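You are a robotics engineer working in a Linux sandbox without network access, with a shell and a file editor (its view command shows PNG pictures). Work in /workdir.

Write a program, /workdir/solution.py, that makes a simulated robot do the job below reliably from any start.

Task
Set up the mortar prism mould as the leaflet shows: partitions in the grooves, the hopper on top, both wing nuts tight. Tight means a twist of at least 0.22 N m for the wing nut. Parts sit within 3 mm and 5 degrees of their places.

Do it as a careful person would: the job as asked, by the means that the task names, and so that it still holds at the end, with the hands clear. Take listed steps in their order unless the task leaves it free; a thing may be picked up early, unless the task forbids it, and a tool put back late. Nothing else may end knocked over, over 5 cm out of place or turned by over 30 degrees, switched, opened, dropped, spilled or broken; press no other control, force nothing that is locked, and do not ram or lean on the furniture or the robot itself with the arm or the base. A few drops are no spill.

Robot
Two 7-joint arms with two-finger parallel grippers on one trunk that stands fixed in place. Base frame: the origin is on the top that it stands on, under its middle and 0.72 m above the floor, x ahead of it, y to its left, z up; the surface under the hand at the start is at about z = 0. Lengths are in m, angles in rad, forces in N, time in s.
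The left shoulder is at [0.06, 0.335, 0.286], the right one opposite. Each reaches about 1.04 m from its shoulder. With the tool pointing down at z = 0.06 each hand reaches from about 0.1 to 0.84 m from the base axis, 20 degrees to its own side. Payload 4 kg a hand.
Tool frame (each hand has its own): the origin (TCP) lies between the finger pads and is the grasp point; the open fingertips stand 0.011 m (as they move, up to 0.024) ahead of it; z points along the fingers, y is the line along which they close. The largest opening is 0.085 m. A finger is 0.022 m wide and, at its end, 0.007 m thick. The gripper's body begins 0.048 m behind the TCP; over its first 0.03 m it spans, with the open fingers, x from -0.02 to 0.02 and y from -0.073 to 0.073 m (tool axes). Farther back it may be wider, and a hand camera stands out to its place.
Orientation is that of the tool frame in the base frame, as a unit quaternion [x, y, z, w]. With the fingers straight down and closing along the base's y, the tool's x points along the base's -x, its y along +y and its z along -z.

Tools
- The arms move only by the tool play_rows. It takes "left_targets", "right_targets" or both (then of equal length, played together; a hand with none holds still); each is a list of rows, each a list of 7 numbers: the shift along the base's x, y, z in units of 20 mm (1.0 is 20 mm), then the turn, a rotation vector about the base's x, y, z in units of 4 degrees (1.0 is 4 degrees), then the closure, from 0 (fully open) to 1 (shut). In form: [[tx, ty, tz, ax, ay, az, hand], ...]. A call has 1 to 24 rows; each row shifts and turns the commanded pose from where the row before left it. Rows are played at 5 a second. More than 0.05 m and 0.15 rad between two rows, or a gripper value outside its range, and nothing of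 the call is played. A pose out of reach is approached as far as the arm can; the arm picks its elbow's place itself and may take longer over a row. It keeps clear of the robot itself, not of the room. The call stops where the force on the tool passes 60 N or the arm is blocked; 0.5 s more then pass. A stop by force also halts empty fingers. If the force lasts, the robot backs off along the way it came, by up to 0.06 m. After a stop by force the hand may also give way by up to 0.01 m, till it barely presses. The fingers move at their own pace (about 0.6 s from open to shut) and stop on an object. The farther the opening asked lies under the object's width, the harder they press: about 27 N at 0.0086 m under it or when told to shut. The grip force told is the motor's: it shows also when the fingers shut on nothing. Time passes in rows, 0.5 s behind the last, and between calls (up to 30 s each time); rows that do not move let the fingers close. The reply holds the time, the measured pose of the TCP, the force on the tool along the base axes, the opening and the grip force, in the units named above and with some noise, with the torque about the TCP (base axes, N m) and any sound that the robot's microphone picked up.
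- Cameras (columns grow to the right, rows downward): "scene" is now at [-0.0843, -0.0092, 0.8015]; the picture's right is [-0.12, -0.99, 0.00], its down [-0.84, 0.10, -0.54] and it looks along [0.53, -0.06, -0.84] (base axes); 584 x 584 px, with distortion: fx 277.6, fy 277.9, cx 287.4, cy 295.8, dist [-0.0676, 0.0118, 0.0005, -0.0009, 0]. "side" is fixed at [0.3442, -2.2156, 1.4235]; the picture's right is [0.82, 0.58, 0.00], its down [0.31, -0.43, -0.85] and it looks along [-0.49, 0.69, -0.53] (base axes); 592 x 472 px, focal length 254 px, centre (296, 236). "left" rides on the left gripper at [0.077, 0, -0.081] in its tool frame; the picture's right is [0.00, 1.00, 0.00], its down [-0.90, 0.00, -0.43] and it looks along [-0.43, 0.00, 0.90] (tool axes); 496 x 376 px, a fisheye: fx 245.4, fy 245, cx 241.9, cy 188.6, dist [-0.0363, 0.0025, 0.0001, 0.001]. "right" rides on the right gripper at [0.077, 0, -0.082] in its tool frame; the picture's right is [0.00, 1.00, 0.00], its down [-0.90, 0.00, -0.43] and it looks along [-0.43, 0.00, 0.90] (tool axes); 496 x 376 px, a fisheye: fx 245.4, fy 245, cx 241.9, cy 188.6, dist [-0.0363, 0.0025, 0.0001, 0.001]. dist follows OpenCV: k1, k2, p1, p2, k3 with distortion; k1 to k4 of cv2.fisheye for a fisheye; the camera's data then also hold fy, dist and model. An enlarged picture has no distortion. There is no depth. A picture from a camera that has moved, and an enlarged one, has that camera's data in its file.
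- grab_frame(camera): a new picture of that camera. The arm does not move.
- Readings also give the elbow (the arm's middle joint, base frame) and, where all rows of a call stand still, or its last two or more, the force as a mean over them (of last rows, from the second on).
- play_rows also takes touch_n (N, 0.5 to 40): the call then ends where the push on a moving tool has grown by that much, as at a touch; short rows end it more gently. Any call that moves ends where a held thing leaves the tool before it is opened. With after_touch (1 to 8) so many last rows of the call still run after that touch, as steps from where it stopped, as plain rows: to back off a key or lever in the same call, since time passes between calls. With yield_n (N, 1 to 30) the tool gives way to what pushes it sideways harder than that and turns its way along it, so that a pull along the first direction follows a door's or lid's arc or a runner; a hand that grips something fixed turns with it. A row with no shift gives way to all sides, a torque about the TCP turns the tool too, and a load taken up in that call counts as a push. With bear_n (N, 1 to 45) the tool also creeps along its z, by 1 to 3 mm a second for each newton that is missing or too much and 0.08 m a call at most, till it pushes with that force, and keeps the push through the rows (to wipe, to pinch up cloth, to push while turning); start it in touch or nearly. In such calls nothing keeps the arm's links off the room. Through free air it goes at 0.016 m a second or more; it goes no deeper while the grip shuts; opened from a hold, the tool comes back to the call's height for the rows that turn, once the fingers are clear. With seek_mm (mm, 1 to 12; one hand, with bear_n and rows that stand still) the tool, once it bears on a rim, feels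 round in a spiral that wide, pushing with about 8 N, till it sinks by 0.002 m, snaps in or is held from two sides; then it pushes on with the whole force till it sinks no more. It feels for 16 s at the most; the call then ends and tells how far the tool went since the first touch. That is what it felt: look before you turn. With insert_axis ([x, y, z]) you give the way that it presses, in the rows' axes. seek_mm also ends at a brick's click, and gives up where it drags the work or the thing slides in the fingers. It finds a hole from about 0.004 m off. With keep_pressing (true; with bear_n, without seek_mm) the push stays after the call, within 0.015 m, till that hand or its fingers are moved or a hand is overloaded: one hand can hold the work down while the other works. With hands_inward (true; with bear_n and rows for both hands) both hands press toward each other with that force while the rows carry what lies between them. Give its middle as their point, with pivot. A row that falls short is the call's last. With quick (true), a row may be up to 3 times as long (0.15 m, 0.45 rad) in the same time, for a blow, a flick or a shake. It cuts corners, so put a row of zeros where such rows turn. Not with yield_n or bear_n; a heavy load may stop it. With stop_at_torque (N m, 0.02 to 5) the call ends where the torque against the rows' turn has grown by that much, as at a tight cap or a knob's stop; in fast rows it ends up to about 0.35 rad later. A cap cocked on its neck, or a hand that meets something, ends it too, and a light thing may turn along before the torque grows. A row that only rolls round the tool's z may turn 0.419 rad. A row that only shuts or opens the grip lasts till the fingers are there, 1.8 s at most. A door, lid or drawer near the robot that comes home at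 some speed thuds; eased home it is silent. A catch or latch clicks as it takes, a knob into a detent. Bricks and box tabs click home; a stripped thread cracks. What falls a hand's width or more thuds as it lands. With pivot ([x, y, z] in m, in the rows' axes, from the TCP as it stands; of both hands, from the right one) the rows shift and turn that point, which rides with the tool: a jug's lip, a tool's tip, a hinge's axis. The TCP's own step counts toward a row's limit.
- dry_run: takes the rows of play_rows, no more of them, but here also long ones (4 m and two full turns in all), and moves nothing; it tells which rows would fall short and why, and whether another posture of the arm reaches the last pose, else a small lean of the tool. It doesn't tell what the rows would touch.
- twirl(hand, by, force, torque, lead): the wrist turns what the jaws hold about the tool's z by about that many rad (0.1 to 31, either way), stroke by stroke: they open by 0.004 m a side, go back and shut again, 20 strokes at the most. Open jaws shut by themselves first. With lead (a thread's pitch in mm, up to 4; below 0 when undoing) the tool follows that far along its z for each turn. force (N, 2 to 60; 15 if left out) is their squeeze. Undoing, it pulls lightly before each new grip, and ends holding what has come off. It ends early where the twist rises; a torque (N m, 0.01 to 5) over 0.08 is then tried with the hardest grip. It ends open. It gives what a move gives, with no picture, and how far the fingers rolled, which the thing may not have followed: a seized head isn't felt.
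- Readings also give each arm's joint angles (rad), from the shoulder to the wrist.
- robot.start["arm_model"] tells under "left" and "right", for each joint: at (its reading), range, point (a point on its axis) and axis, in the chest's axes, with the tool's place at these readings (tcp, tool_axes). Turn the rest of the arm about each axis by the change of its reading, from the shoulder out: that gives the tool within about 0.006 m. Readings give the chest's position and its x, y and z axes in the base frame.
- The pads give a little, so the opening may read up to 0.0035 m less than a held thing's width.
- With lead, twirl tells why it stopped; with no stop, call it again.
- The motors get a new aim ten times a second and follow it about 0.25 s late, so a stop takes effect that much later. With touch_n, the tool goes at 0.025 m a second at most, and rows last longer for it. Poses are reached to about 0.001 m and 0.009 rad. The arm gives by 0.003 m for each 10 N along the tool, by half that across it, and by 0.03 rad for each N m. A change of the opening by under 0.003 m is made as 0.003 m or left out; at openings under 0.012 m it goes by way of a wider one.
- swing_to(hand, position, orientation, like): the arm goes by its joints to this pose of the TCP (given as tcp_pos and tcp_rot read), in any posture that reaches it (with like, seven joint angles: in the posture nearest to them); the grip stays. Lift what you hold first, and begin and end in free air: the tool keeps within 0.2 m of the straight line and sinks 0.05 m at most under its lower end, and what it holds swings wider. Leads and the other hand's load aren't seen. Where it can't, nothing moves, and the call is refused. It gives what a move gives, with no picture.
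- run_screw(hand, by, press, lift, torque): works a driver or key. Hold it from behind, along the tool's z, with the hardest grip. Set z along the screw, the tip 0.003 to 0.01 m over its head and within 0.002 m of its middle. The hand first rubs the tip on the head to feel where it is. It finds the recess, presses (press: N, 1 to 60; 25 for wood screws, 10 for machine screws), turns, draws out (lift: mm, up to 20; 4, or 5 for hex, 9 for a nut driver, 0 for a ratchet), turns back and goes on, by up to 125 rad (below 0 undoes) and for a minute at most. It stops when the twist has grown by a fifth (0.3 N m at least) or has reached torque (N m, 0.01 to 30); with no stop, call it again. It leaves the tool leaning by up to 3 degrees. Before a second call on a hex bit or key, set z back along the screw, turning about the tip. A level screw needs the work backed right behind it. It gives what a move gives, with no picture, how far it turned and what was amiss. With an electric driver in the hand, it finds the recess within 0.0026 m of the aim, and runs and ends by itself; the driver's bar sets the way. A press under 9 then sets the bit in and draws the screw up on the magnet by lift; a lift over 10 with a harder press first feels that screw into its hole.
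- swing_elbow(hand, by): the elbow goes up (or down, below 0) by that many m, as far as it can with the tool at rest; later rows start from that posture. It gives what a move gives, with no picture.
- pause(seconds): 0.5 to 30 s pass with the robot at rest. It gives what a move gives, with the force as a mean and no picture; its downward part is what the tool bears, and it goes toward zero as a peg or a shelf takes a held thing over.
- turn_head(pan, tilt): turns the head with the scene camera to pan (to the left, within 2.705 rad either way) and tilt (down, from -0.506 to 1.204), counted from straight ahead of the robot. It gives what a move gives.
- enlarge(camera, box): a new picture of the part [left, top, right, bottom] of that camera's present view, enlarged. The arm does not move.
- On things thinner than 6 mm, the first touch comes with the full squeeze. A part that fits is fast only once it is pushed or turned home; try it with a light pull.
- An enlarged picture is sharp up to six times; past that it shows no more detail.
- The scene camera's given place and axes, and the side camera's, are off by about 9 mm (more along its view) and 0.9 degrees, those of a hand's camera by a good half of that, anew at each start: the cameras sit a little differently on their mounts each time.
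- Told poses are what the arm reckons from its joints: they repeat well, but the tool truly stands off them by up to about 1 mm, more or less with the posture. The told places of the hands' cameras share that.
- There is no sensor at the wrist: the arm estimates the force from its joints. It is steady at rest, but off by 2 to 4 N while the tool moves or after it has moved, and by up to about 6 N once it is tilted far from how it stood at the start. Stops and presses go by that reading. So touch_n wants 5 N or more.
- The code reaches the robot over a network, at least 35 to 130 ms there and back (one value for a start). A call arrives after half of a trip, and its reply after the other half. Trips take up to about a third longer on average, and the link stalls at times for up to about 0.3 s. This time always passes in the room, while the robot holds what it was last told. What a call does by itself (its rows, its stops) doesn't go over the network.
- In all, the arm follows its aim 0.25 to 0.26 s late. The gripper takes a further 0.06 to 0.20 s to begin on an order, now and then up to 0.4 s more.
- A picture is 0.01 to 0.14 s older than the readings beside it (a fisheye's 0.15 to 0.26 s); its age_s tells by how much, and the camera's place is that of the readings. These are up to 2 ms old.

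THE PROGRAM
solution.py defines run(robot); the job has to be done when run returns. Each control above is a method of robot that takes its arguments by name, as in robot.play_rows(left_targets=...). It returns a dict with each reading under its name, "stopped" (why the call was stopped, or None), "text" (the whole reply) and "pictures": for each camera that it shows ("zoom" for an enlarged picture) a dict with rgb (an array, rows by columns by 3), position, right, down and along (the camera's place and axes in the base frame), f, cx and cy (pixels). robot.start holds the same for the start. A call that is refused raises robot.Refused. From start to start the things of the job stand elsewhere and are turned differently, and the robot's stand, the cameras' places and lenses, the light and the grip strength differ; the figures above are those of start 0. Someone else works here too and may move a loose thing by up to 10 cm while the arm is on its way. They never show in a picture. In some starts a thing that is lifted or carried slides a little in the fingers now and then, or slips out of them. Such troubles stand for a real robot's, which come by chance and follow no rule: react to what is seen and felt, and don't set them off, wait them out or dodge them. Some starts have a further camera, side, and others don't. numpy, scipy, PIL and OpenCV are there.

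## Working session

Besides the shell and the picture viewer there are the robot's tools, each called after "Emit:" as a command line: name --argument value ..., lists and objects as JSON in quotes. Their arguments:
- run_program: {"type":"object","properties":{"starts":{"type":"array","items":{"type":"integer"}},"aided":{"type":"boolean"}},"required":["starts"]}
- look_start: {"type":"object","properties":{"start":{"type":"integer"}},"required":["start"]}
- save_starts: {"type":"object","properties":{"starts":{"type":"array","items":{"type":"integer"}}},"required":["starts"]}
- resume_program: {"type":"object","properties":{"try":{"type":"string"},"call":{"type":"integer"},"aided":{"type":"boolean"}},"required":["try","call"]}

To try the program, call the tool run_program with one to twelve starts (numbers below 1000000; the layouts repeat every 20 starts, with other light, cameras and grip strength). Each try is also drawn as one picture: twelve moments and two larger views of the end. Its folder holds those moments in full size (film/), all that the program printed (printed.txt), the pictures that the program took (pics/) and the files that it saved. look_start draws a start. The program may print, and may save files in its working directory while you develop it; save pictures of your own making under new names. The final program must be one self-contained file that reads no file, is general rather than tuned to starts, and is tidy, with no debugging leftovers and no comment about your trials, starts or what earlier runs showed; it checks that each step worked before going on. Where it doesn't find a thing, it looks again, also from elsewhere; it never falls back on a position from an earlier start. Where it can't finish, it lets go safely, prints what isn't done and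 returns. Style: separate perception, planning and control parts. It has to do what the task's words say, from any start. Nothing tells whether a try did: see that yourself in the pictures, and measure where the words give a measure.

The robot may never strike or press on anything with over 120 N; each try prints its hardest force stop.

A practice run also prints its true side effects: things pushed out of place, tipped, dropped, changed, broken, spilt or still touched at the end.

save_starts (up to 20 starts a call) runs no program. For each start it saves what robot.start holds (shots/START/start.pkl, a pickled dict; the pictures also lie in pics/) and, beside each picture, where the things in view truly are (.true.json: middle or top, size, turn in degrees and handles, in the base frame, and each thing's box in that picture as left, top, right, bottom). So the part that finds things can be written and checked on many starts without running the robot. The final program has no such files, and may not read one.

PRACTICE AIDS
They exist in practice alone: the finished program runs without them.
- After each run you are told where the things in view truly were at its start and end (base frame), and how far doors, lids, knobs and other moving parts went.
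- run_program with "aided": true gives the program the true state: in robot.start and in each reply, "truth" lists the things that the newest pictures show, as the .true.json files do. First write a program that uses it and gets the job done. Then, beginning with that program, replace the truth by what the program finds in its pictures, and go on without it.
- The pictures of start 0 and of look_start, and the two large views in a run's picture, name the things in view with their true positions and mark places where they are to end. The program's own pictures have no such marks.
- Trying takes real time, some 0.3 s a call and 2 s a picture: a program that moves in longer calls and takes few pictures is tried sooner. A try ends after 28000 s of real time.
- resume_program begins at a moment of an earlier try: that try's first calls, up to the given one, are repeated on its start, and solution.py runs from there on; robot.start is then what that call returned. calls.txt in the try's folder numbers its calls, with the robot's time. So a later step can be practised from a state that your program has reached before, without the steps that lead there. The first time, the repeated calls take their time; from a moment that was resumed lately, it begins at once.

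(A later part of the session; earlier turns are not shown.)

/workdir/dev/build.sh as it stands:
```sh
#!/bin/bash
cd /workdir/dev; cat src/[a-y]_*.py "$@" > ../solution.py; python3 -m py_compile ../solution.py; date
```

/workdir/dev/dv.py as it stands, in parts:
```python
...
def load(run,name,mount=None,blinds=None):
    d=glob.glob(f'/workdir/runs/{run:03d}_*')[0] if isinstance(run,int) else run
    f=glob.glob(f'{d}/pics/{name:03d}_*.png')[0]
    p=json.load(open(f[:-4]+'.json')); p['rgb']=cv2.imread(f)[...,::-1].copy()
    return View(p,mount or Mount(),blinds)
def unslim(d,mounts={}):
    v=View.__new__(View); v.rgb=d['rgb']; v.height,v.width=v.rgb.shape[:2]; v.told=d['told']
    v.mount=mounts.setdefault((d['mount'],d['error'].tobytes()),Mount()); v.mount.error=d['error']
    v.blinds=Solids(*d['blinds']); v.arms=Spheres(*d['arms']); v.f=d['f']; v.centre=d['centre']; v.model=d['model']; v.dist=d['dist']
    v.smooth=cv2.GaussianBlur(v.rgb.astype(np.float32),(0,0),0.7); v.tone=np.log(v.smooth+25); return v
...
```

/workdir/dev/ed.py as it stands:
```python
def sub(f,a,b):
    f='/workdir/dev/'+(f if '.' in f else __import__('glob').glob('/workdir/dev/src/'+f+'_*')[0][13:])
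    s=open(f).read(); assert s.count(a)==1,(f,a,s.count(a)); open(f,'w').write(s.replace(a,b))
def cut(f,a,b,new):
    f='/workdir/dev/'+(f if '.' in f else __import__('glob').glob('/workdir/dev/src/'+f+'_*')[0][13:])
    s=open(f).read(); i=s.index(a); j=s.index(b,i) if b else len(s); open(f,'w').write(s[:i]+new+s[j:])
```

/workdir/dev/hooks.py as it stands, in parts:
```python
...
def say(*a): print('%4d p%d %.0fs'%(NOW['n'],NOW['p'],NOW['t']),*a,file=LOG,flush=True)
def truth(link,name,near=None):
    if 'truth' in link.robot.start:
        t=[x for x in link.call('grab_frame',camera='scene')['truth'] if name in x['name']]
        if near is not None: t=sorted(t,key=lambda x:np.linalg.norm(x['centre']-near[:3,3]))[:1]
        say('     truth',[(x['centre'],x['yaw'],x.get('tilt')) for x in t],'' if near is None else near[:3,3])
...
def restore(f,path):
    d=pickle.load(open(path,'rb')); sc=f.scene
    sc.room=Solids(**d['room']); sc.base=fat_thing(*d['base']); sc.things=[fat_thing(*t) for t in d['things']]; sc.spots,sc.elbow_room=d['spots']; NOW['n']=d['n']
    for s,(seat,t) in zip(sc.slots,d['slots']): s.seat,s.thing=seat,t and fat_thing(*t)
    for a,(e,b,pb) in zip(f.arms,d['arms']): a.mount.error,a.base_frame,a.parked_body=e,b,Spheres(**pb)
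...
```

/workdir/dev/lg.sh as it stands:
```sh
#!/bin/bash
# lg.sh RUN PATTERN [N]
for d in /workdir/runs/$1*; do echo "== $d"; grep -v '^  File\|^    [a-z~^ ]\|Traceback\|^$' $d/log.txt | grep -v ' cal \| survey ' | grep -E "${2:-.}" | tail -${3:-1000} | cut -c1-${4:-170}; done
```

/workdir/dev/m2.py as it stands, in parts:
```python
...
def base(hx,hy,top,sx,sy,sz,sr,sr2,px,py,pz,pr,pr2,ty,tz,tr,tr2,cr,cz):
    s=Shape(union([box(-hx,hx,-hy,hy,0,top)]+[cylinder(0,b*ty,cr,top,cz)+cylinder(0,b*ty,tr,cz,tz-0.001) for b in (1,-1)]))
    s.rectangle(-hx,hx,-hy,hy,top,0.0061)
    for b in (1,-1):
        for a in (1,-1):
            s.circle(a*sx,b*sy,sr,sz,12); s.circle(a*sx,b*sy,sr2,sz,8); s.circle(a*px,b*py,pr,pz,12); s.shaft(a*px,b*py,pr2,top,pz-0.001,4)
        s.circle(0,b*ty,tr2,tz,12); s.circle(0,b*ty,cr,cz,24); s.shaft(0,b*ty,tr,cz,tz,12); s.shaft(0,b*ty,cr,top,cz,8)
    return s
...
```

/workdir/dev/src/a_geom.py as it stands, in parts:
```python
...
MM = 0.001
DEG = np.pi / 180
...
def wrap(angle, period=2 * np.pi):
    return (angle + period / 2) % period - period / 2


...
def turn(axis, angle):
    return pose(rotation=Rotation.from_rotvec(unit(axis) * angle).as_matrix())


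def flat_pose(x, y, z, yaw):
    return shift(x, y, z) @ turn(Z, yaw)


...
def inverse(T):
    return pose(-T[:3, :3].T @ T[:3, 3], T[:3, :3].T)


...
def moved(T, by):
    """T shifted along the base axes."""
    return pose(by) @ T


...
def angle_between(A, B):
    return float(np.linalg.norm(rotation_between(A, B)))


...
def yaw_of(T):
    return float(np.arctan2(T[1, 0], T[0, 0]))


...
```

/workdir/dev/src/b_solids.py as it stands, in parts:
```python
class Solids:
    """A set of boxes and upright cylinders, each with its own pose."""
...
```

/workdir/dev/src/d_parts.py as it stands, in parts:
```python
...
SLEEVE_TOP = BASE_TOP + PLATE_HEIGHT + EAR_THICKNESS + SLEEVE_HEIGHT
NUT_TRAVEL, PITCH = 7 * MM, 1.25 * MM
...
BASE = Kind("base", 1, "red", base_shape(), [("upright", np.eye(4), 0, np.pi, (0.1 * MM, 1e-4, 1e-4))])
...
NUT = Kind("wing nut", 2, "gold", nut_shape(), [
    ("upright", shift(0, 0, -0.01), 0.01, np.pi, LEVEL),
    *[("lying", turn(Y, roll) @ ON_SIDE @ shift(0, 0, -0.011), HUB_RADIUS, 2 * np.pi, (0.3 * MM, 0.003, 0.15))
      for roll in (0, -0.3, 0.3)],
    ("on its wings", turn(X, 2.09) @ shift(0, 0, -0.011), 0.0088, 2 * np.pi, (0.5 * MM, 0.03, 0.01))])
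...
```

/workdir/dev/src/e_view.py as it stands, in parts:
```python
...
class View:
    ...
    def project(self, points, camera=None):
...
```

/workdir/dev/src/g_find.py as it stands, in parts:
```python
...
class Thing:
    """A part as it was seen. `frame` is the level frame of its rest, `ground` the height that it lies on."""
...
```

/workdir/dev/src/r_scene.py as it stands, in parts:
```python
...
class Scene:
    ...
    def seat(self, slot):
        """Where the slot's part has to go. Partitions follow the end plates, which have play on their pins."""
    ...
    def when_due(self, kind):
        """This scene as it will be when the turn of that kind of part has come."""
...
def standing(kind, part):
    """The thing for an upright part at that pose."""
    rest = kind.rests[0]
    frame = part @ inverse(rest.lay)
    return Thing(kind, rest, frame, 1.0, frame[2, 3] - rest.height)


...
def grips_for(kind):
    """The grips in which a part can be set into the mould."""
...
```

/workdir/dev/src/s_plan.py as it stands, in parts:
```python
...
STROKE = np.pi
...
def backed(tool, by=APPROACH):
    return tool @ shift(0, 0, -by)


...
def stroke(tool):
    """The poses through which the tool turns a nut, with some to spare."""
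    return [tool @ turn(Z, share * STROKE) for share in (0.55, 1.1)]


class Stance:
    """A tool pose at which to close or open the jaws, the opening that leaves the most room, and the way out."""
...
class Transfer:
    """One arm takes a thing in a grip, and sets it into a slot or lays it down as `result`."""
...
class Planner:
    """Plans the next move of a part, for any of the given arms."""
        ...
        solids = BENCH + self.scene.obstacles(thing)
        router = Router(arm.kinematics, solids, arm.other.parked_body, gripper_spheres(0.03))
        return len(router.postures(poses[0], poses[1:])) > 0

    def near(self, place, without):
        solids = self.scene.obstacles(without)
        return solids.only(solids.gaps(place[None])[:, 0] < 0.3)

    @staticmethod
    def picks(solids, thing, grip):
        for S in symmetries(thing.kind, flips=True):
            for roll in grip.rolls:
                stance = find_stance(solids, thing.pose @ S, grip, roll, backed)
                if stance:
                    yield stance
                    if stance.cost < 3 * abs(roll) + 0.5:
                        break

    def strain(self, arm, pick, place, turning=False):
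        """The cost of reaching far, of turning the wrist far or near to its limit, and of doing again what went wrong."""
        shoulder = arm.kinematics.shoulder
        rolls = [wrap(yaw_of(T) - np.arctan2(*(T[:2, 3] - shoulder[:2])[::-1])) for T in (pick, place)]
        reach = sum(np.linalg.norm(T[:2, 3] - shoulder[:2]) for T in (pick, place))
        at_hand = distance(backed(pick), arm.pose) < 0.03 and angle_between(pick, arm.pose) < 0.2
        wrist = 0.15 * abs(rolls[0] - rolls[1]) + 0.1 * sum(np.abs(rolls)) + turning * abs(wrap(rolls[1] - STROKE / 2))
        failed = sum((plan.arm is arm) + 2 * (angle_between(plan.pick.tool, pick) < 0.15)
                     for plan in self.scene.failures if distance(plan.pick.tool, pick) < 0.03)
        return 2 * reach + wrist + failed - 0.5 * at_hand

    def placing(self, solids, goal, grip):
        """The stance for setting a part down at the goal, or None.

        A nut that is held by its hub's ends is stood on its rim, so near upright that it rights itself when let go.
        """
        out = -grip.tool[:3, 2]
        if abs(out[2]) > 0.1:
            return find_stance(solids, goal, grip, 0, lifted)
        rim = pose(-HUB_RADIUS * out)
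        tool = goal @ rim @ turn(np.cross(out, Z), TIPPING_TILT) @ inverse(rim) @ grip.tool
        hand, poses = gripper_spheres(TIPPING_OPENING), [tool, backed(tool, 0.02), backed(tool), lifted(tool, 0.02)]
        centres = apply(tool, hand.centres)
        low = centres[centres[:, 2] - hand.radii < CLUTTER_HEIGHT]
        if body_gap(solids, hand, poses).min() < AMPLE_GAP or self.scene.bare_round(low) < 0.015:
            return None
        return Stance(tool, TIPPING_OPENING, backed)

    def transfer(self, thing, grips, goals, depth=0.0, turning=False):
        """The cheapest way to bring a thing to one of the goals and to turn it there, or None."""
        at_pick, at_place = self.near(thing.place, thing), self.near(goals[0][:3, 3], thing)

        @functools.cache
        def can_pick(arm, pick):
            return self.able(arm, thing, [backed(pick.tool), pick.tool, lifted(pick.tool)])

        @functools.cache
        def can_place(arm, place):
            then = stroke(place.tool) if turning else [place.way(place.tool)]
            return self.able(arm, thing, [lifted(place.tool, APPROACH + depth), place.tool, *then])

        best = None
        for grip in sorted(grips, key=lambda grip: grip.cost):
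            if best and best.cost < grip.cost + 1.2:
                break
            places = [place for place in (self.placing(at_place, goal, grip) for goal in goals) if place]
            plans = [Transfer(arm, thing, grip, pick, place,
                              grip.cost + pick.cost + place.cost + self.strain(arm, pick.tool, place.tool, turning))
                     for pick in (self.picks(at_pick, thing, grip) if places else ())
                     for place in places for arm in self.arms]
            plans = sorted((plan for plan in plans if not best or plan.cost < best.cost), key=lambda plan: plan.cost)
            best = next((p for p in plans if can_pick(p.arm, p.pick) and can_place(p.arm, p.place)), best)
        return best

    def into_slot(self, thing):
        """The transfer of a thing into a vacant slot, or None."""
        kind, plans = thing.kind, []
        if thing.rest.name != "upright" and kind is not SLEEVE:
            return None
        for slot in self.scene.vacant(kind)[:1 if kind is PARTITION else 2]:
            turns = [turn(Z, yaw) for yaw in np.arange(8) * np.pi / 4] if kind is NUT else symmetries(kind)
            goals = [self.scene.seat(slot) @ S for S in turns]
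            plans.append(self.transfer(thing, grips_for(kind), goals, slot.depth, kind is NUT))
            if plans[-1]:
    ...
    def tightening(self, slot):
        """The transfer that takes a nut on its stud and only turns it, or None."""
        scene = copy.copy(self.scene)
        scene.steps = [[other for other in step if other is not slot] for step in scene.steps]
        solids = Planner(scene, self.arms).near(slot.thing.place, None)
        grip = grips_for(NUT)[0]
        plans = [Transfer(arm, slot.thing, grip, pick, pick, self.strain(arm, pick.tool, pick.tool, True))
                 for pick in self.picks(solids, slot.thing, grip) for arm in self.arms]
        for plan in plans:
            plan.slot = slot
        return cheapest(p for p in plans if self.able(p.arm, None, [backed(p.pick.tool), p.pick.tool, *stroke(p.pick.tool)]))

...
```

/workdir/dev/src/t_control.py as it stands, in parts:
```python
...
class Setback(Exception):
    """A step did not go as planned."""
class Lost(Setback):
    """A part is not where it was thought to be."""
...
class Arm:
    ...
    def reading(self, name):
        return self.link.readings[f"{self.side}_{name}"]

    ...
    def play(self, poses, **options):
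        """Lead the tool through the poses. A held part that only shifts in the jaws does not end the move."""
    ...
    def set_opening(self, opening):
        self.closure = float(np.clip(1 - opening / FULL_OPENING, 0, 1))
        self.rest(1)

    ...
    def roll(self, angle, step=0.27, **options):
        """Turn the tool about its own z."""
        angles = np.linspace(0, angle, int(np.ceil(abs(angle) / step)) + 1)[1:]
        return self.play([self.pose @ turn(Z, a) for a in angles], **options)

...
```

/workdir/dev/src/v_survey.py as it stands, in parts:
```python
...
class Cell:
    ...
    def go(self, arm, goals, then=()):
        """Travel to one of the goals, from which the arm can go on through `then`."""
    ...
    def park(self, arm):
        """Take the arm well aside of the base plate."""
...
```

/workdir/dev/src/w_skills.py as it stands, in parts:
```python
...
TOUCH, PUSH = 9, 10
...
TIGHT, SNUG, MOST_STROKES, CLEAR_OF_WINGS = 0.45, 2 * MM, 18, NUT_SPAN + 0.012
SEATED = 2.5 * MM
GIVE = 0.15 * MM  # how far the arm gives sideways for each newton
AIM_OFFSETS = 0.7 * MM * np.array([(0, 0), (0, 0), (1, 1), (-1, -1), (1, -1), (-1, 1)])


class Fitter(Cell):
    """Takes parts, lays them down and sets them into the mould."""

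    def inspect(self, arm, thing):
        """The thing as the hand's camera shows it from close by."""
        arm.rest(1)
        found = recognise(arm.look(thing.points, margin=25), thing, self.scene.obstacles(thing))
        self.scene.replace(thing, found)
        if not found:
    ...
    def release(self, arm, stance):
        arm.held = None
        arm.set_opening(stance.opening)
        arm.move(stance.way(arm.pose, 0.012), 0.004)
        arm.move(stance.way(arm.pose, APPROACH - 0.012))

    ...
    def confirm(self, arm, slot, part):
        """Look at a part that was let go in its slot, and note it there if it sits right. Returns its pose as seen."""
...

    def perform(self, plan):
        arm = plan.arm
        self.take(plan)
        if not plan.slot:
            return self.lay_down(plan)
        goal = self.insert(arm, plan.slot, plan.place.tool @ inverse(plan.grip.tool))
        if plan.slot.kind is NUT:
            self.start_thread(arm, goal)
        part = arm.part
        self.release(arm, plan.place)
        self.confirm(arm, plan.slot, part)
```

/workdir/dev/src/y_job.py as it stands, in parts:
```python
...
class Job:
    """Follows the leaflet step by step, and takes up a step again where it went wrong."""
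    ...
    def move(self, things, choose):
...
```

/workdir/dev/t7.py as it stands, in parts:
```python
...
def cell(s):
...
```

```bash
cd /workdir/dev; export OMP_NUM_THREADS=1; cat > /tmp/e.py <<'EOF'
from ed import *
cut('w','    @staticmethod\n    def pull_tight','    def perform(self, plan):','''    @staticmethod
    def pull_tight(arm, start):
        """Turn the nut in the jaws by half a turn at the most, trying the twist wherever it rises. Is it tight?"""
        idle = arm.twist
        for _ in range(12):
            stopped = arm.roll(STROKE - turned_since(start, arm.pose), 0.13, stop_at_torque=0.3)
            for _ in range(8 if stopped else 0):
                arm.roll(0.025)
                say('   twist',round(turned_since(start,arm.pose)/DEG,1),arm.opening,arm.twist,idle)
                if min(arm.twist, arm.twist - idle) > TIGHT:
                    return True
            if turned_since(start, arm.pose) > STROKE - 0.1:
                break
        return False

    def turn_down(self, arm, tool, free, most):
        """Turn a nut by half turns, the `free` ones briskly; the jaws stay at one height, and the nut sinks between them.

        Returns the angle turned, and whether the nut is tight.
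        """
        total, tight = 0.0, False
        for count in range(most):
            if count:
                arm.set_opening(CLEAR_OF_WINGS)
                arm.play([tool @ turn(Z, angle) for angle in np.linspace(STROKE, 0, 11)[1:]])
            arm.set_opening(0)
            if count < free:
                arm.roll(STROKE, stop_at_torque=TIGHT)
            else:
                tight = self.pull_tight(arm, tool)
            turned = turned_since(tool, arm.pose)
            say('stroke',count,free,tool[:3,3]*1e3,round(turned/DEG),arm.opening,arm.force,arm.reading('moment'))
            total += turned
            if tight or turned < STROKE - 0.1:
                break
            tool = moved(tool, GIVE / 2 * arm.force * (1, 1, 0))
        return total, tight

    def screw_down(self, plan, partner):
        """Run a nut down its stud and tighten it.

        A nut that bears alone would lever the hopper up, so it stops short of its sleeve till its partner is down too.
        """
        arm, slot, tool = plan.arm, plan.slot, plan.pick.tool
        self.park(arm.other)
        arm.set_opening(CLEAR_OF_WINGS)
        self.go(arm, [backed(tool)], [tool, *stroke(tool)])
        nut = self.confirm(arm, slot, arm.base_frame @ inverse(self.scene.base.frame) @ slot.thing.pose)
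        tool = min((flat_pose(*nut[:2, 3], SLEEVE_TOP, yaw_of(nut) + yaw) @ plan.grip.tool for yaw in (0, np.pi)),
                   key=lambda T: angle_between(T, tool))
        stance = Stance(tool, CLEAR_OF_WINGS, lifted)
        if arm.move(backed(tool, 0.03)) or arm.move(tool, 0.005, touch_n=TOUCH):
            self.release(arm, stance)
            raise Lost("the jaws do not get round the wing nut")
        free = int((slot.gap - 0.6 * MM) / (PITCH * STROKE / (2 * np.pi)))
        turned, tight = self.turn_down(arm, tool, free, MOST_STROKES if partner.gap < SNUG else free)
        partner.tight &= turned < 0.5
        nut = arm.pose @ inverse(plan.grip.tool)
        self.release(arm, stance)
        self.confirm(arm, slot, nut)
        truth(self.link,'nut');truth(self.link,'sleeve')
        slot.tight = tight and slot.gap < SNUG
        if tight and not slot.tight:
            raise Setback("a wing nut binds above its sleeve")

''')
sub('w','''class Fitter(Cell):''','''def turned_since(start, tool):
    """How far a tool that points down has turned clockwise, within a stroke."""
    return wrap(yaw_of(start) - yaw_of(tool) - STROKE / 2) + STROKE / 2


class Fitter(Cell):''')
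sub('s','''        grip = grips_for(NUT)[0]
        plans = [Transfer(arm, slot.thing, grip, pick, pick, self.strain(arm, pick.tool, pick.tool, True))
                 for pick in self.picks(solids, slot.thing, grip) for arm in self.arms]''','''        grip = grips_for(NUT)[0]
        nut = standing(NUT, flat_pose(*self.scene.seat(slot)[:2, 3], SLEEVE_TOP + MM, yaw_of(slot.thing.pose)))
        plans = [Transfer(arm, nut, grip, pick, pick, self.strain(arm, pick.tool, pick.tool, True))
                 for pick in self.picks(solids, nut, grip) for arm in self.arms]''')
EOF
python3 - < /tmp/e.py; cat t7.py; cat both.sh; cat vw.py; cat dv.py
```

```text
from dv import *
from t2 import FakeLink
import sys,os
def cell(s):
    d=survey(s); st=start(s); L=FakeLink(st); arms=[Arm(L,h) for h in('left','right')]; arms[0].other,arms[1].other=arms[1],arms[0]
    sc=Scene(); sc.base=Thing(BASE,BASE.rests[0],d['base']); vs=d['views'][2:]
    f=f'/tmp/scene{s}.pkl'
    if not os.path.exists(f):
        m=BenchMap(vs); sc.room=m.room().grown(0.005); th=find_parts(vs,sc.base,sc.fixed(),sc.wanted())
        sp=m.elbow_room(union(t.solids for t in th if t.kind in(HOPPER,SLEEVE,NUT)))
        pickle.dump((sc.room.__dict__,[(PARTS.index(t.kind),t.kind.rests.index(t.rest),t.frame,t.score,t.ground) for t in th],sp),open(f,'wb'))
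    r,th,sp=pickle.load(open(f,'rb')); sc.room=Solids(**r); sc.things=[Thing(PARTS[a],PARTS[a].rests[b],*c) for a,b,*c in th]; sc.spots,sc.elbow_room=sp
    for a,sg in zip(arms,(1,-1)):
        T=flat_pose(sc.base.place[0],sc.base.place[1]+sg*.4,.3,0)@DOWN
        q=Router(a.kinematics,sc.room,Spheres([(9,9,9)],0),gripper_spheres(.085)).postures(T)[0]
        c,r,_=link_spheres(a.kinematics,q[None]); a.parked_body=Spheres(c[0],r)+gripper_spheres(.085).at(T)
    return sc,arms
def desc(p):
    g=p.grip; pit=np.arcsin(g.contact[0,2])/DEG; roll=np.arcsin(p.pick.tool[2,1])/DEG
    return ('st(%.2f,%.2f)'%tuple(p.result.place[:2]) if p.result else '')+'%s%s'%(p.thing.kind.name[0],p.arm.side[0].upper())+(' p%.0f'%pit)*int(abs(pit)>1)+(' r%.0f'%roll)*int(abs(roll)>4)+(' b')*int(g.bite in(.014,.01) and p.thing.kind is not NUT)+(' x')*int(abs(g.contact[0,3])>.001)+(' c%.1f'%p.cost)*int(p.cost>3.5)
if __name__=='__main__':
  for s in map(int,sys.argv[1:]):
    sc,arms=cell(s); P=Planner(sc,arms); out=[]; t0=time.time()
    for t in list(sc.things):
        if t.kind in (SLEEVE,NUT) and not Planner(sc.when_due(t.kind),arms).graspable(t,2.5):
            p=P.staging(t,arms); out.append('early '+(desc(p) if p else 'NONE'))
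            if p: sc.replace(t,p.result)
    for kind in PARTS:
        while sc.vacant(kind):
            cand=[t for t in sc.things if t.kind is kind]
            p=cheapest(P.into_slot(t) for t in cand) or next((p for p in (P.staging(t,arms) for t in cand if t.rest.name!='flat') if p),None)
            if not p: out.append('NONE '+kind.name); sc.replace(cand[0]); sl=sc.vacant(kind)[0]; sl.thing=standing(kind,sc.seat(sl)); continue
            out.append(desc(p)); sc.replace(p.thing,p.result)
            if not p.result: p.slot.thing=standing(kind,sc.seat(p.slot))
    print(s,'%.0fs'%(time.time()-t0),'|'.join(out),flush=True)
(python3 $1 0 1 2 3 4 5 6 7 8 9 > /tmp/a.txt 2>&1 &  python3 $1 10 11 12 13 14 15 16 17 18 19 > /tmp/b.txt 2>&1; wait); cat /tmp/a.txt /tmp/b.txt
from dv import *
import sys
def vload(run,n):
    f=glob.glob(f'/workdir/runs/{run}/v{n:03d}_*.pkl')[0]; d=pickle.load(open(f,'rb')); d['views']=[unslim(v) for v in d.get('views') or [d['view']]]; d['view']=d['views'][0]; return d
def fat_thing(a,b,*c): k=(BASE,*PARTS)[a]; return Thing(k,k.rests[b],*c)
def kind_of(name): return [k for k in PARTS if k.name==name][0]
def state(run,n=None):
    fs=sorted(glob.glob(f'/workdir/runs/{run}/state*.pkl')); f=[f for f in fs if n is None or int(f[-8:-4])<=n][-1]
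    d=pickle.load(open(f,'rb')); sc=Scene()
    sc.room=Solids(**d['room']); sc.base=fat_thing(*d['base']); sc.things=[fat_thing(*t) for t in d['things']]; sc.spots,sc.elbow_room=d['spots']
    for s,(seat,t) in zip(sc.slots,d['slots']): s.seat,s.thing=seat,t and fat_thing(*t)
    return sc,d
def out(ims,name='a'):
    h=max(i.shape[0] for i in ims); cv2.imwrite(f'/workdir/pics/{name}.png',np.hstack([np.pad(i,((0,h-i.shape[0]),(0,0),(0,0))) for i in ims])[...,::-1])
import glob,pickle,json,time
exec(''.join(open(f).read() for f in sorted(glob.glob('/workdir/dev/src/[a-y]_*.py'))))
from util import start,truth,save,grid
np.set_printoptions(precision=4,suppress=True,linewidth=170)
def ortho(v,T,x0,x1,y0,y1,z=0,res=0.0005,gridstep=None):
    xs=np.arange(x0,x1,res); ys=np.arange(y1,y0,-res)
    P=np.stack(np.broadcast_arrays(xs[None,:],ys[:,None],z),-1)
    im=sample(v.rgb,v.project(apply(T,P))).copy()
    if gridstep:
        for x in np.arange(np.ceil(x0/gridstep),x1/gridstep)*gridstep:
            for y in np.arange(np.ceil(y0/gridstep),y1/gridstep)*gridstep:
                cv2.circle(im,(round((x-x0)/res),round((y1-y)/res)),1 if abs(x)>1e-6 and abs(y)>1e-6 else 2,(0,255,255),-1)
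    return im
def draw(v,items,k=1,others=None):
    im=cv2.resize(v.rgb,None,fx=k,fy=k,interpolation=cv2.INTER_CUBIC)
    for sh,T in items:
        p=apply(T,sh.edges(apply(inverse(T),v.eye))[:,:3])
        s=v.sees(p,sh.solids.grown(-0.3*MM).at(T)+(others or Solids()))
        for u in (v.project(p[s])+0.5)*k-0.5: cv2.circle(im,tuple(np.round(u*16).astype(int)),8,(0,255,255),-1,cv2.LINE_AA,4)
    return im
def six(T): return np.r_[T[:3,3]*1000,Rotation.from_matrix(T[:3,:3]).as_rotvec()/DEG].round(2)
def load(run,name,mount=None,blinds=None):
    d=glob.glob(f'/workdir/runs/{run:03d}_*')[0] if isinstance(run,int) else run
    f=glob.glob(f'{d}/pics/{name:03d}_*.png')[0]
    p=json.load(open(f[:-4]+'.json')); p['rgb']=cv2.imread(f)[...,::-1].copy()
    return View(p,mount or Mount(),blinds)
def unslim(d,mounts={}):
    v=View.__new__(View); v.rgb=d['rgb']; v.height,v.width=v.rgb.shape[:2]; v.told=d['told']
    v.mount=mounts.setdefault((d['mount'],d['error'].tobytes()),Mount()); v.mount.error=d['error']
    v.blinds=Solids(*d['blinds']); v.arms=Spheres(*d['arms']); v.f=d['f']; v.centre=d['centre']; v.model=d['model']; v.dist=d['dist']
    v.smooth=cv2.GaussianBlur(v.rgb.astype(np.float32),(0,0),0.7); v.tone=np.log(v.smooth+25); return v
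def survey(s):
    d=pickle.load(open(sorted(glob.glob(f'/workdir/runs/*_start{s}/survey.pkl'))[-1],'rb'))
    d['views']=[unslim(v) for v in d['views']]; return d
```

```bash
cd /workdir/dev; export OMP_NUM_THREADS=1; nproc; cat > t10.py <<'EOF'
from t7 import *
for s in map(int,sys.argv[1:]):
    sc,arms=cell(s); sc=sc.when_due(NUT); sc.things=[]; o=''
    for sl in sc.steps[-1]: sl.thing=standing(NUT,sc.seat(sl))
    for sl in sc.steps[-1]:
        for yaw in range(0,180,15):
            sl.thing=standing(NUT,flat_pose(*sc.seat(sl)[:2,3],SLEEVE_TOP-0.0015,yaw*DEG))
            p=Planner(sc,arms).tightening(sl); o+=p.arm.side[0] if p else '#'
        o+=' '
    print(s,o,flush=True)
EOF
time bash both.sh t10.py; cat > p13.py <<'EOF'
LIMIT=1400
_jrun=Job.run
def jrun(self):
    f=self.fitter; restore(f,'/workdir/runs/040_start2/state0377.pkl'); self.surveyed=True
    f.first_look=lambda: None
    _jrun(self)
Job.run=jrun
EOF
./build.sh hooks.py p13.py
```

```text
1
0 rlrrrrrrrrrr llllllrrrrrr 
1 rlllrrrrrrrr llllllrrrrrr 
2 rrrrrrrrrrrr llllllrrrrrr 
3 rlllrrrrrrrr llllllrrrrrr 
4 rrrrrrrrrrrr llllllrrrrrr 
5 rrrrrrrrrrrr llllllrrrrrr 
6 rllrrrrrrrrr lllllllrrrrl 
7 rrrrrrrrrrrr llllllrrrrrr 
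8 rrrrrrrrrrrr llllllrrrrrr 
9 lllllrrrrrrr llllllllllrl 
10 rrrrrrrrrrrr llllllrrrrrr 
11 lllllrrrrrrr llllllllllrl 
12 rlllrrrrrrrr llllllllrrrl 
13 rrrrrrrrrrrr llllllrrrrrr 
14 rlllrrrrrrrr llllllllrrrl 
15 rrrrrrrrrrrr llllllrrrrrr 
16 rrrrrrrrrrrr llllllrrrrrr 
17 rllrrrrrrrrr lllllllrrrrl 
18 lllllrrrrrrr llllllllllrl 
19 llllllrrrrrr llllllllllrl 
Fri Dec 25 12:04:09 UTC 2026
real	0m43.949s
user	1m22.495s
sys	0m0.703s
```

Emit:
resume_program --try "040_start2" --call 376 --aided true

```text
start 2: the program ran to its end; ended at 1402 s after 548 calls; force stops 0; side effects: none; picture: runs/049_start2/film.png
truly, at the start (base frame, m): partition plate middle [0.39, 0.392, 0.02], turned 168.0 degrees; partition plate middle [0.518, 0.228, 0.02], turned -91.0 degrees; partition plate middle [0.338, 0.23, 0.025], turned 0.0 degrees; partition plate middle [0.338, 0.186, 0.025], turned 0.0 degrees; grooved end plate middle [0.338, 0.142, 0.025], turned -90.0 degrees; grooved end plate middle [0.338, 0.098, 0.025], turned -90.0 degrees; filling hopper middle [0.352, -0.32, 0.014], turned -3.0 degrees; clamp sleeve middle [0.446, -0.208, 0.013], turned 89.0 degrees; clamp sleeve middle [0.45, -0.09, 0.013], turned 137.0 degrees; wing nut middle [0.462, 0.064, 0.009], turned -98.0 degrees; wing nut middle [0.452, -0.025, 0.009], turned -73.0 degrees; leaflet middle [0.644, -0.101, 0.133], turned -89.0 degrees
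truly, at the end (base frame, m): partition plate middle [0.409, -0.093, 0.032], turned 90.0 degrees; partition plate middle [0.358, -0.093, 0.032], turned -90.0 degrees; partition plate middle [0.258, -0.093, 0.032], turned -90.0 degrees; partition plate middle [0.308, -0.093, 0.032], turned -90.0 degrees; grooved end plate middle [0.334, -0.005, 0.032], turned 90.0 degrees; grooved end plate middle [0.333, -0.179, 0.032], turned -90.0 degrees; filling hopper middle [0.333, -0.091, 0.066], turned 90.0 degrees; clamp sleeve middle [0.333, 0.036, 0.071], turned 119.0 degrees; clamp sleeve middle [0.332, -0.219, 0.071], turned 136.0 degrees; wing nut middle [0.333, -0.22, 0.097], turned 89.0 degrees; wing nut middle [0.333, 0.036, 0.096], turned 31.0 degrees; steel roller middle [0.295, -0.555, 0.021], turned -90.0 degrees; steel roller middle [0.451, -0.555, 0.021], turned -90.0 degrees; leaflet middle [0.644, -0.101, 0.133], turned -89.0 degrees; steel roller middle [0.295, -0.617, 0.021], turned -90.0 degrees; steel roller middle [0.451, -0.617, 0.021], turned -90.0 degrees
```

```bash
cd /workdir/dev; bash lg.sh 049 'stroke|twist|SETB|END|Error|misfit wing|truth|started' 90 150
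```

```text
== /workdir/runs/049_start2
 726 p54 1164s    twist 34.2 0.0168 0.07 -0.05
 727 p54 1164s    twist 35.9 0.0168 0.18 -0.05
 728 p54 1165s    twist 37.0 0.0168 0.17 -0.05
 729 p54 1166s    twist 38.5 0.0168 0.24 -0.05
 730 p54 1167s    twist 39.9 0.0168 0.14 -0.05
 731 p54 1168s    twist 41.4 0.0168 0.23 -0.05
 733 p54 1174s    twist 169.7 0.0168 0.3 -0.05
 734 p54 1175s    twist 171.1 0.0168 0.24 -0.05
 735 p54 1176s    twist 172.3 0.0168 0.35 -0.05
 736 p54 1177s    twist 174.2 0.0168 0.32 -0.05
 737 p54 1178s    twist 175.3 0.0168 0.25 -0.05
 738 p54 1178s    twist 177.2 0.0168 0.39 -0.05
 739 p54 1179s    twist 178.4 0.0171 0.36 -0.05
 740 p54 1180s    twist 179.7 0.0171 0.29 -0.05
 740 p54 1180s stroke 1 -2 [ 333.3136 -220.8155  111.4052] 180 0.0171 [ 2.6 -1.4 -0.9] [0.04, -0.24, 0.29]
 745 p54 1188s    twist 4.3 0.0168 0.15 0.04
 746 p54 1188s    twist 5.7 0.0168 0.15 0.04
 747 p54 1189s    twist 6.8 0.0168 0.32 0.04
 748 p54 1190s    twist 8.4 0.0171 0.33 0.04
 749 p54 1191s    twist 9.7 0.0171 0.28 0.04
 750 p54 1192s    twist 11.0 0.0171 0.39 0.04
 751 p54 1192s    twist 12.7 0.0171 0.34 0.04
 752 p54 1193s    twist 14.0 0.0171 0.32 0.04
 754 p54 1196s    twist 55.3 0.018 0.74 0.04
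 754 p54 1196s stroke 2 -2 [ 333.5086 -220.9205  111.4052] 55 0.018 [-0.8 -0.9 -0.8] [-0.16, -0.39, 0.74]
 759 p55 1200s   misfit wing nut [-0.2802 -0.6377 -8.6459] 0.3
 760 p56 1200s      truth [([0.333, -0.22, 0.097], 89.0, 0), ([0.333, 0.036, 0.096], 31.0, 0)] 
 761 p57 1200s      truth [([0.333, 0.036, 0.071], 119.0, 0), ([0.332, -0.219, 0.071], 136.0, 0)] 
 768 p58 1214s   misfit wing nut [-0.187  -0.534  -8.4501] 0.5
 773 p58 1221s    twist 31.7 0.018 0.85 0.31
 773 p58 1221s stroke 0 -3 [331.4961  35.4065 111.4052] 32 0.018 [ 0.2 -0.9  0. ] [0.26, 0.03, 0.85]
 778 p59 1225s   misfit wing nut [ 0.001  -0.1114 -8.0113] 0.2
 779 p60 1225s      truth [([0.333, -0.22, 0.097], 89.0, 0), ([0.333, 0.036, 0.096], 31.0, 0)] 
 780 p61 1225s      truth [([0.333, 0.036, 0.071], 119.0, 0), ([0.332, -0.219, 0.071], 136.0, 0)] 
 788 p62 1239s   misfit wing nut [ 0.146  -0.7374 -8.7344] 0.4
 793 p62 1246s    twist 29.0 0.0171 0.37 -0.05
 794 p62 1247s    twist 30.3 0.0171 0.58 -0.05
 794 p62 1247s stroke 0 -3 [ 333.1069 -221.132   111.4052] 30 0.0171 [ 1.   1.9 -1. ] [0.17, 0.03, 0.58]
 799 p63 1251s   misfit wing nut [-0.2675 -0.6099 -8.4811] 0.3
 800 p64 1251s      truth [([0.333, -0.22, 0.097], 89.0, 0), ([0.333, 0.036, 0.096], 31.0, 0)] 
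 801 p65 1251s      truth [([0.333, 0.036, 0.071], 119.0, 0), ([0.332, -0.219, 0.071], 136.0, 0)] 
 808 p66 1265s   misfit wing nut [-0.0698 -0.393  -8.2052] 0.6
 813 p66 1272s    twist 28.8 0.0171 0.58 0.25
 814 p66 1272s    twist 30.0 0.0177 0.55 0.25
 815 p66 1273s    twist 31.1 0.0177 0.79 0.25
 815 p66 1273s stroke 0 -2 [331.4978  35.2912 111.4052] 31 0.0177 [ 1.9 -1.9 -1.3] [0.28, 0.0, 0.79]
 820 p67 1277s   misfit wing nut [ 0.0703 -0.1134 -7.8969] 0.2
 821 p68 1277s      truth [([0.333, -0.22, 0.097], 89.0, 0), ([0.333, 0.036, 0.096], 31.0, 0)] 
 822 p69 1277s      truth [([0.333, 0.036, 0.071], 119.0, 0), ([0.332, -0.219, 0.071], 136.0, 0)] 
 831 p70 1293s   misfit wing nut [ 0.0846 -0.7205 -8.6694] 0.3
 836 p70 1299s    twist 4.4 0.018 0.09 -0.15
 837 p70 1300s    twist 6.1 0.018 -0.05 -0.15
 838 p70 1301s    twist 7.6 0.0177 0.04 -0.15
 839 p70 1302s    twist 9.1 0.0177 0.07 -0.15
 840 p70 1302s    twist 10.3 0.0177 0.04 -0.15
 841 p70 1303s    twist 11.8 0.0177 -0.11 -0.15
 842 p70 1304s    twist 13.4 0.0177 -0.12 -0.15
 843 p70 1305s    twist 14.8 0.0171 -0.04 -0.15
 845 p70 1307s    twist 26.6 0.0171 0.31 -0.15
 846 p70 1307s    twist 28.2 0.0171 0.4 -0.15
 847 p70 1308s    twist 29.3 0.0177 0.44 -0.15
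 848 p70 1309s    twist 30.3 0.0177 0.59 -0.15
 848 p70 1309s stroke 0 -3 [ 333.0988 -221.2256  111.4052] 30 0.0177 [0.4 2.7 0.5] [-0.32, -0.11, 0.59]
 853 p71 1313s   misfit wing nut [-0.3479 -0.5968 -8.5189] 0.4
 854 p72 1313s      truth [([0.333, -0.22, 0.097], 89.0, 0), ([0.333, 0.036, 0.096], 31.0, 0)] 
 855 p73 1313s      truth [([0.333, 0.036, 0.071], 119.0, 0), ([0.332, -0.219, 0.071], 136.0, 0)] 
 862 p74 1325s   misfit wing nut [-0.0359 -0.4231 -8.0768] 0.5
 867 p74 1332s    twist 27.8 0.0171 0.52 0.19
 868 p74 1333s    twist 29.3 0.0177 0.58 0.19
 869 p74 1334s    twist 30.6 0.0177 0.61 0.19
 870 p74 1334s    twist 31.4 0.018 0.92 0.19
 870 p74 1334s stroke 0 -2 [331.6931  35.5634 111.4052] 31 0.018 [ 2.9 -0.3 -0.3] [0.16, 0.02, 0.92]
 875 p75 1338s   misfit wing nut [ 0.1574 -0.0879 -7.724 ] 0.2
 876 p76 1338s      truth [([0.333, -0.22, 0.097], 89.0, 0), ([0.333, 0.036, 0.096], 31.0, 0)] 
 877 p77 1338s      truth [([0.333, 0.036, 0.071], 119.0, 0), ([0.332, -0.219, 0.071], 136.0, 0)] 
 885 p78 1352s   misfit wing nut [ 0.0449 -0.6733 -8.6526] 0.5
 890 p78 1358s    twist 30.4 0.0171 0.6 0.02
 890 p78 1358s stroke 0 -3 [ 333.1079 -221.0693  111.4052] 30 0.0171 [-0.2  1.7 -0.9] [0.13, -0.1, 0.6]
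 895 p79 1363s   misfit wing nut [-0.4193 -0.6846 -8.6879] 0.4
 896 p80 1363s      truth [([0.333, -0.22, 0.097], 89.0, 0), ([0.333, 0.036, 0.096], 31.0, 0)] 
 897 p81 1363s      truth [([0.333, 0.036, 0.071], 119.0, 0), ([0.332, -0.219, 0.071], 136.0, 0)] 
 904 p82 1377s   misfit wing nut [ 0.0069 -0.3532 -7.9371] 0.6
 909 p82 1384s    twist 30.0 0.0171 0.68 0.25
 910 p82 1385s    twist 31.2 0.0177 1.03 0.25
 910 p82 1385s stroke 0 -2 [331.5561  35.546  111.4052] 31 0.0177 [-2.  -1.3  0.6] [0.21, -0.04, 1.03]
 915 p83 1389s   misfit wing nut [ 0.1512 -0.108  -7.7735] 0.2
 916 p84 1389s      truth [([0.333, -0.22, 0.097], 89.0, 0), ([0.333, 0.036, 0.096], 31.0, 0)] 
 917 p85 1389s      truth [([0.333, 0.036, 0.071], 119.0, 0), ([0.332, -0.219, 0.071], 136.0, 0)] 
    _run(robot); say('END')
RuntimeError: time
```

```bash
cd /workdir/dev; export OMP_NUM_THREADS=1; cat > /tmp/e.py <<'EOF'
from ed import *
sub('w','partner.tight &= turned < 0.5','partner.tight &= turned < JAW_PLAY + 0.35')
sub('w','SEATED = 2.5 * MM\n','SEATED = 2.5 * MM\nJAW_PLAY = 0.55  # how far the jaws can turn on a nut\'s hub till they meet its wings\n')
EOF
python3 - < /tmp/e.py; cat > /tmp/x.py <<'EOF'
from vw import *
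for r in ['040_start3','040_start14','040_start19','040_start10','040_start17','040_start12','040_start13','039_start13']:
    fs=sorted(glob.glob(f'/workdir/runs/{r}/survey*.pkl')); d=pickle.load(open(fs[-1],'rb'))
    print('==',r,[f[-7:-4] for f in fs],len(d['views']),'base',d['base'][:2,3])
    tr=d.get('truth') or {}
    if not tr: continue
    last=max(k[0] for k in tr); seen={}
    for k,x in sorted(tr.items()):
        if k[0]>last-14: seen[(x['name'],tuple(np.round(x['centre'],2)))]=x
    for x in seen.values():
        if 'roller' not in x['name'] and 'leaflet' not in x['name']: print('  ',x['name'][:9],x['centre'],x['yaw'],x.get('tilt'),x.get('size') if x.get('tilt') else '')
print(x)
EOF
python3 - < /tmp/x.py | cut -c1-200
```

```text
== 040_start3 ['020', '042', '058'] 12 base [ 0.2826 -0.0909]
   partition [0.229, 0.119, 0.019] -163.0 87 [0.166, 0.01, 0.04]
   partition [0.288, 0.274, 0.025] 0.0 0 
   partition [0.442, 0.3, 0.02] 101.0 0 
   partition [0.288, 0.186, 0.025] 0.0 0 
   grooved e [0.275, -0.063, 0.032] -93.0 0 
   grooved e [0.327, 0.033, 0.086] -96.0 40 [0.014, 0.18, 0.04]
   filling h [0.427, -0.37, 0.014] 179.0 0 
   clamp sle [0.443, -0.166, 0.013] -65.0 0 
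   clamp sle [0.443, 0.146, 0.013] -80.0 0 
   wing nut [0.341, -0.148, 0.025] -107.0 0 
   wing nut [0.419, -0.197, 0.008] -135.0 120 [0.042, 0.018, 0.025]
== 040_start14 ['020', '049', '065'] 12 base [0.3335 0.0082]
   partition [0.17, 0.35, 0.02] 81.0 0 
   partition [0.176, 0.029, 0.005] -83.0 90 [0.166, 0.01, 0.04]
   partition [0.338, 0.33, 0.025] 0.0 0 
   partition [0.337, 0.285, 0.025] 0.0 0 
   grooved e [0.333, -0.079, 0.032] -90.0 0 
   grooved e [0.334, 0.095, 0.032] 90.0 0 
   filling h [0.324, -0.147, 0.048] -134.0 17 [0.284, 0.152, 0.028]
   clamp sle [0.348, 0.24, 0.018] 24.0 180 [0.022, 0.022, 0.026]
   clamp sle [0.488, -0.012, 0.013] -177.0 0 
   wing nut [0.502, 0.288, 0.009] 166.0 90 [0.042, 0.018, 0.025]
   wing nut [0.474, -0.159, 0.009] -169.0 90 [0.042, 0.018, 0.025]
== 040_start19 ['020', '045', '061'] 12 base [0.3344 0.1092]
   partition [0.197, 0.218, 0.005] 92.0 90 [0.166, 0.01, 0.04]
   partition [0.338, 0.474, 0.025] 0.0 0 
   partition [0.338, 0.43, 0.025] 0.0 0 
   partition [0.338, 0.386, 0.025] 0.0 0 
   grooved e [0.417, 0.297, 0.028] -38.0 6 [0.014, 0.18, 0.04]
   grooved e [0.321, 0.163, 0.019] 158.0 90 [0.014, 0.18, 0.04]
   filling h [0.377, -0.183, 0.014] 12.0 0 
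   clamp sle [0.475, 0.204, 0.013] 167.0 0 
   clamp sle [0.527, 0.32, 0.011] 78.0 90 [0.022, 0.022, 0.026]
   wing nut [0.497, -0.016, 0.009] -174.0 90 [0.042, 0.018, 0.025]
   wing nut [0.512, 0.131, 0.013] -39.0 0 
== 040_start10 ['020', '052', '068'] 12 base [ 0.3339 -0.0924]
   partition [0.323, 0.183, 0.034] -26.0 0 
   partition [0.275, -0.076, 0.039] -89.0 90 [0.166, 0.01, 0.04]
   partition [0.338, 0.23, 0.025] 0.0 0 
   partition [0.322, -0.09, 0.041] 82.0 102 [0.166, 0.01, 0.04]
   grooved e [0.333, -0.005, 0.032] 90.0 0 
   grooved e [0.334, -0.179, 0.032] -90.0 0 
   filling h [0.333, -0.103, 0.108] 87.0 0 
   clamp sle [0.497, 0.111, 0.013] 21.0 0 
   clamp sle [0.493, -0.038, 0.013] -142.0 0 
   wing nut [0.499, -0.115, 0.009] 153.0 90 [0.042, 0.018, 0.025]
   wing nut [0.417, -0.316, 0.009] -10.0 90 [0.042, 0.018, 0.025]
== 040_start17 ['020', '043', '059'] 12 base [ 0.333 -0.043]
   partition [0.51, 0.283, 0.02] 101.0 0 
   partition [0.338, 0.324, 0.025] 0.0 0 
   partition [0.316, 0.183, 0.019] -52.0 91 [0.166, 0.01, 0.04]
   partition [0.3, 0.27, 0.019] 179.0 82 [0.166, 0.01, 0.04]
   grooved e [0.333, 0.014, 0.019] 89.0 90 [0.014, 0.18, 0.04]
   grooved e [0.329, 0.057, 0.028] -90.0 60 [0.014, 0.18, 0.04]
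   filling h [0.35, -0.35, 0.014] -171.0 0 
   clamp sle [0.508, 0.167, 0.013] -65.0 0 
   clamp sle [0.364, -0.134, 0.025] -82.0 0 
   wing nut [0.505, -0.255, 0.009] 28.0 90 [0.042, 0.018, 0.025]
   wing nut [0.487, -0.204, 0.009] 6.0 90 [0.042, 0.018, 0.025]
== 040_start12 ['020', '041', '058', '075', '091'] 12 base [0.3331 0.0073]
   partition [0.338, 0.418, 0.025] 0.0 0 
   partition [0.332, 0.495, 0.02] -163.0 0 
   partition [0.446, 0.358, 0.02] -87.0 0 
   partition [0.338, 0.291, 0.025] 0.0 19 [0.166, 0.01, 0.04]
   grooved e [0.334, -0.08, 0.032] -90.0 0 
   grooved e [0.336, 0.204, 0.021] -115.0 88 [0.014, 0.18, 0.04]
   filling h [0.308, -0.31, 0.014] 2.0 0 
   clamp sle [0.488, 0.353, 0.013] 130.0 0 
   clamp sle [0.47, -0.034, 0.013] 93.0 0 
   wing nut [0.491, -0.247, 0.009] 81.0 90 [0.042, 0.018, 0.025]
   wing nut [0.5, 0.132, 0.009] 141.0 90 [0.042, 0.018, 0.025]
== 040_start13 ['020', '059', '083', '100', '117', '133'] 12 base [ 0.3339 -0.0931]
   partition [0.259, -0.093, 0.032] -90.0 0 
   partition [0.391, 0.123, 0.019] 161.0 90 [0.166, 0.01, 0.04]
   partition [0.309, -0.093, 0.032] -90.0 0 
   partition [0.359, -0.093, 0.032] -90.0 0 
   grooved e [0.334, -0.005, 0.032] 90.0 0 
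   grooved e [0.334, -0.179, 0.032] -90.0 0 
   filling h [0.426, -0.358, 0.014] -3.0 0 
   clamp sle [0.487, -0.169, 0.013] 112.0 0 
   clamp sle [0.458, -0.243, 0.013] 45.0 0 
   wing nut [0.459, -0.049, 0.009] -174.0 90 [0.042, 0.018, 0.025]
   wing nut [0.457, -0.103, 0.009] -84.0 90 [0.042, 0.018, 0.025]
== 039_start13 ['018', '035', '047', '059', '071', '083', '095', '107', '119', '131'] 12 base [ 0.3338 -0.0931]
{'name': 'steel roller', 'centre': [0.295, -0.679, 0.021], 'size': [0.03, 0.134, 0.03], 'yaw': -90.0, 'tilt': 0, 'foot_top_z': [0.006, 0.036]}
```

```bash
cd /workdir/dev; export OMP_NUM_THREADS=1; cat > drops.py <<'EOF'
from vw import *
RUNS=['040_start3','040_start14','040_start19','040_start10','040_start17','040_start12','040_start13','039_start13']
def dload(r,k=-1):
    fs=sorted(glob.glob(f'/workdir/runs/{r}/survey*.pkl')); d=pickle.load(open(fs[k],'rb')); d['views']=[unslim(v) for v in d['views']]
    d['base']=Thing(BASE,BASE.rests[0],d['base']); d['fixed']=Solids(**d['fixed'])
    tr=d.get('truth') or {}; seen={}
    if tr:
        last=max(k[0] for k in tr)
        for k,x in sorted(tr.items()):
            if k[0]>last-14: seen[(x['name'],tuple(np.round(x['centre'],2)))]=x
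    d['true']=list(seen.values()); return d
EOF
cat > /tmp/x.py <<'EOF'
from drops import *
ims=[]
for r in ['040_start3','040_start19','040_start10','040_start17','040_start12','040_start13']:
    d=dload(r); b=d['base'].place; tgt=b+(0,0.12,0)
    v=min(d['views'],key=lambda v:np.linalg.norm(v.project(tgt[None])[0]-v.centre))
    ims.append(v.rgb)
cv2.imwrite('/workdir/pics/a.png',np.vstack([np.hstack(ims[:3]),np.hstack(ims[3:])])[...,::-1])
EOF
python3 - < /tmp/x.py; for r in 039 040; do grep -l slipped /workdir/runs/${r}_*/log.txt; done | wc -l; grep -B3 -H "slipped" /workdir/runs/0{3,4}*/log.txt | grep -E "slipped|grasp" | cut -c15-150 | tail -50
```

```text
7
031_start2/log.txt- 121 p27 185s   grasp w=0.0099
031_start2/log.txt: 122 p27 187s SETBACK Lost('the partition slipped out of the jaws')
031_start2/log.txt:    raise Lost(f"the {name} slipped out of the jaws")
031_start2/log.txt:<run_path>.Lost: the partition slipped out of the jaws
031_start8/log.txt-  66 p19 100s   grasp w=0.0140
031_start8/log.txt:  68 p19 104s SETBACK Lost('the end plate slipped out of the jaws')
031_start8/log.txt:    raise Lost(f"the {name} slipped out of the jaws")
031_start8/log.txt:<run_path>.Lost: the end plate slipped out of the jaws
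035_start5/log.txt- 150 p33 212s   grasp w=0.0100
035_start5/log.txt: 151 p33 214s SETBACK Lost('the partition slipped out of the jaws')
035_start5/log.txt:    raise Lost(f"the {name} slipped out of the jaws")
035_start5/log.txt:<run_path>.Lost: the partition slipped out of the jaws
036_start2/log.txt- 677 p120 1011s   grasp w=0.0133
036_start2/log.txt: 678 p120 1013s SETBACK Lost('the wing nut slipped out of the jaws')
036_start2/log.txt:    raise Lost(f"the {name} slipped out of the jaws")
036_start2/log.txt:<run_path>.Lost: the wing nut slipped out of the jaws
036_start8/log.txt- 144 p34 215s   grasp w=0.0100
036_start8/log.txt: 145 p34 217s SETBACK Lost('the partition slipped out of the jaws')
036_start8/log.txt:    raise Lost(f"the {name} slipped out of the jaws")
036_start8/log.txt:<run_path>.Lost: the partition slipped out of the jaws
038_start2/log.txt-  93 p23 151s   grasp w=0.0128
038_start2/log.txt:  96 p23 157s SETBACK Lost('the wing nut slipped out of the jaws')
039_start13/log.txt-  92 p23 130s   grasp w=0.0141
039_start13/log.txt:  96 p23 139s SETBACK Lost('the end plate slipped out of the jaws')
039_start2/log.txt:    raise Lost(f"the {name} slipped out of the jaws")
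039_start2/log.txt:<run_path>.Lost: the partition slipped out of the jaws
039_start8/log.txt:    raise Lost(f"the {name} slipped out of the jaws")
039_start8/log.txt:<run_path>.Lost: the partition slipped out of the jaws
040_start12/log.txt- 105 p25 146s   grasp w=0.0139 41.8
040_start12/log.txt: 108 p25 151s SETBACK Lost('the end plate slipped out of the jaws')
040_start13/log.txt- 193 p43 265s   grasp w=0.0099 24.5
040_start13/log.txt: 196 p43 270s SETBACK Lost('the partition slipped out of the jaws')
040_start2/log.txt: 415 p81 590s SETBACK Lost('the wing nut slipped out of the jaws')
040_start8/log.txt- 255 p57 360s   grasp w=0.0560 29.0
040_start8/log.txt: 257 p57 363s SETBACK Lost('the hopper slipped out of the jaws')
040_start8/log.txt: 461 p95 647s SETBACK Lost('the wing nut slipped out of the jaws')
040_start8/log.txt: 542 p115 765s SETBACK Lost('the wing nut slipped out of the jaws')
046_start2/log.txt:    raise Lost(f"the {name} slipped out of the jaws")
046_start2/log.txt:<run_path>.Lost: the wing nut slipped out of the jaws
049_start2/log.txt- 389 p1 545s   grasp w=0.0180 28.8
049_start2/log.txt: 392 p1 548s SETBACK Lost('the wing nut slipped out of the jaws')
049_start2/log.txt- 447 p18 682s   grasp w=0.0128 28.2
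049_start2/log.txt: 450 p18 687s SETBACK Lost('the wing nut slipped out of the jaws')
```

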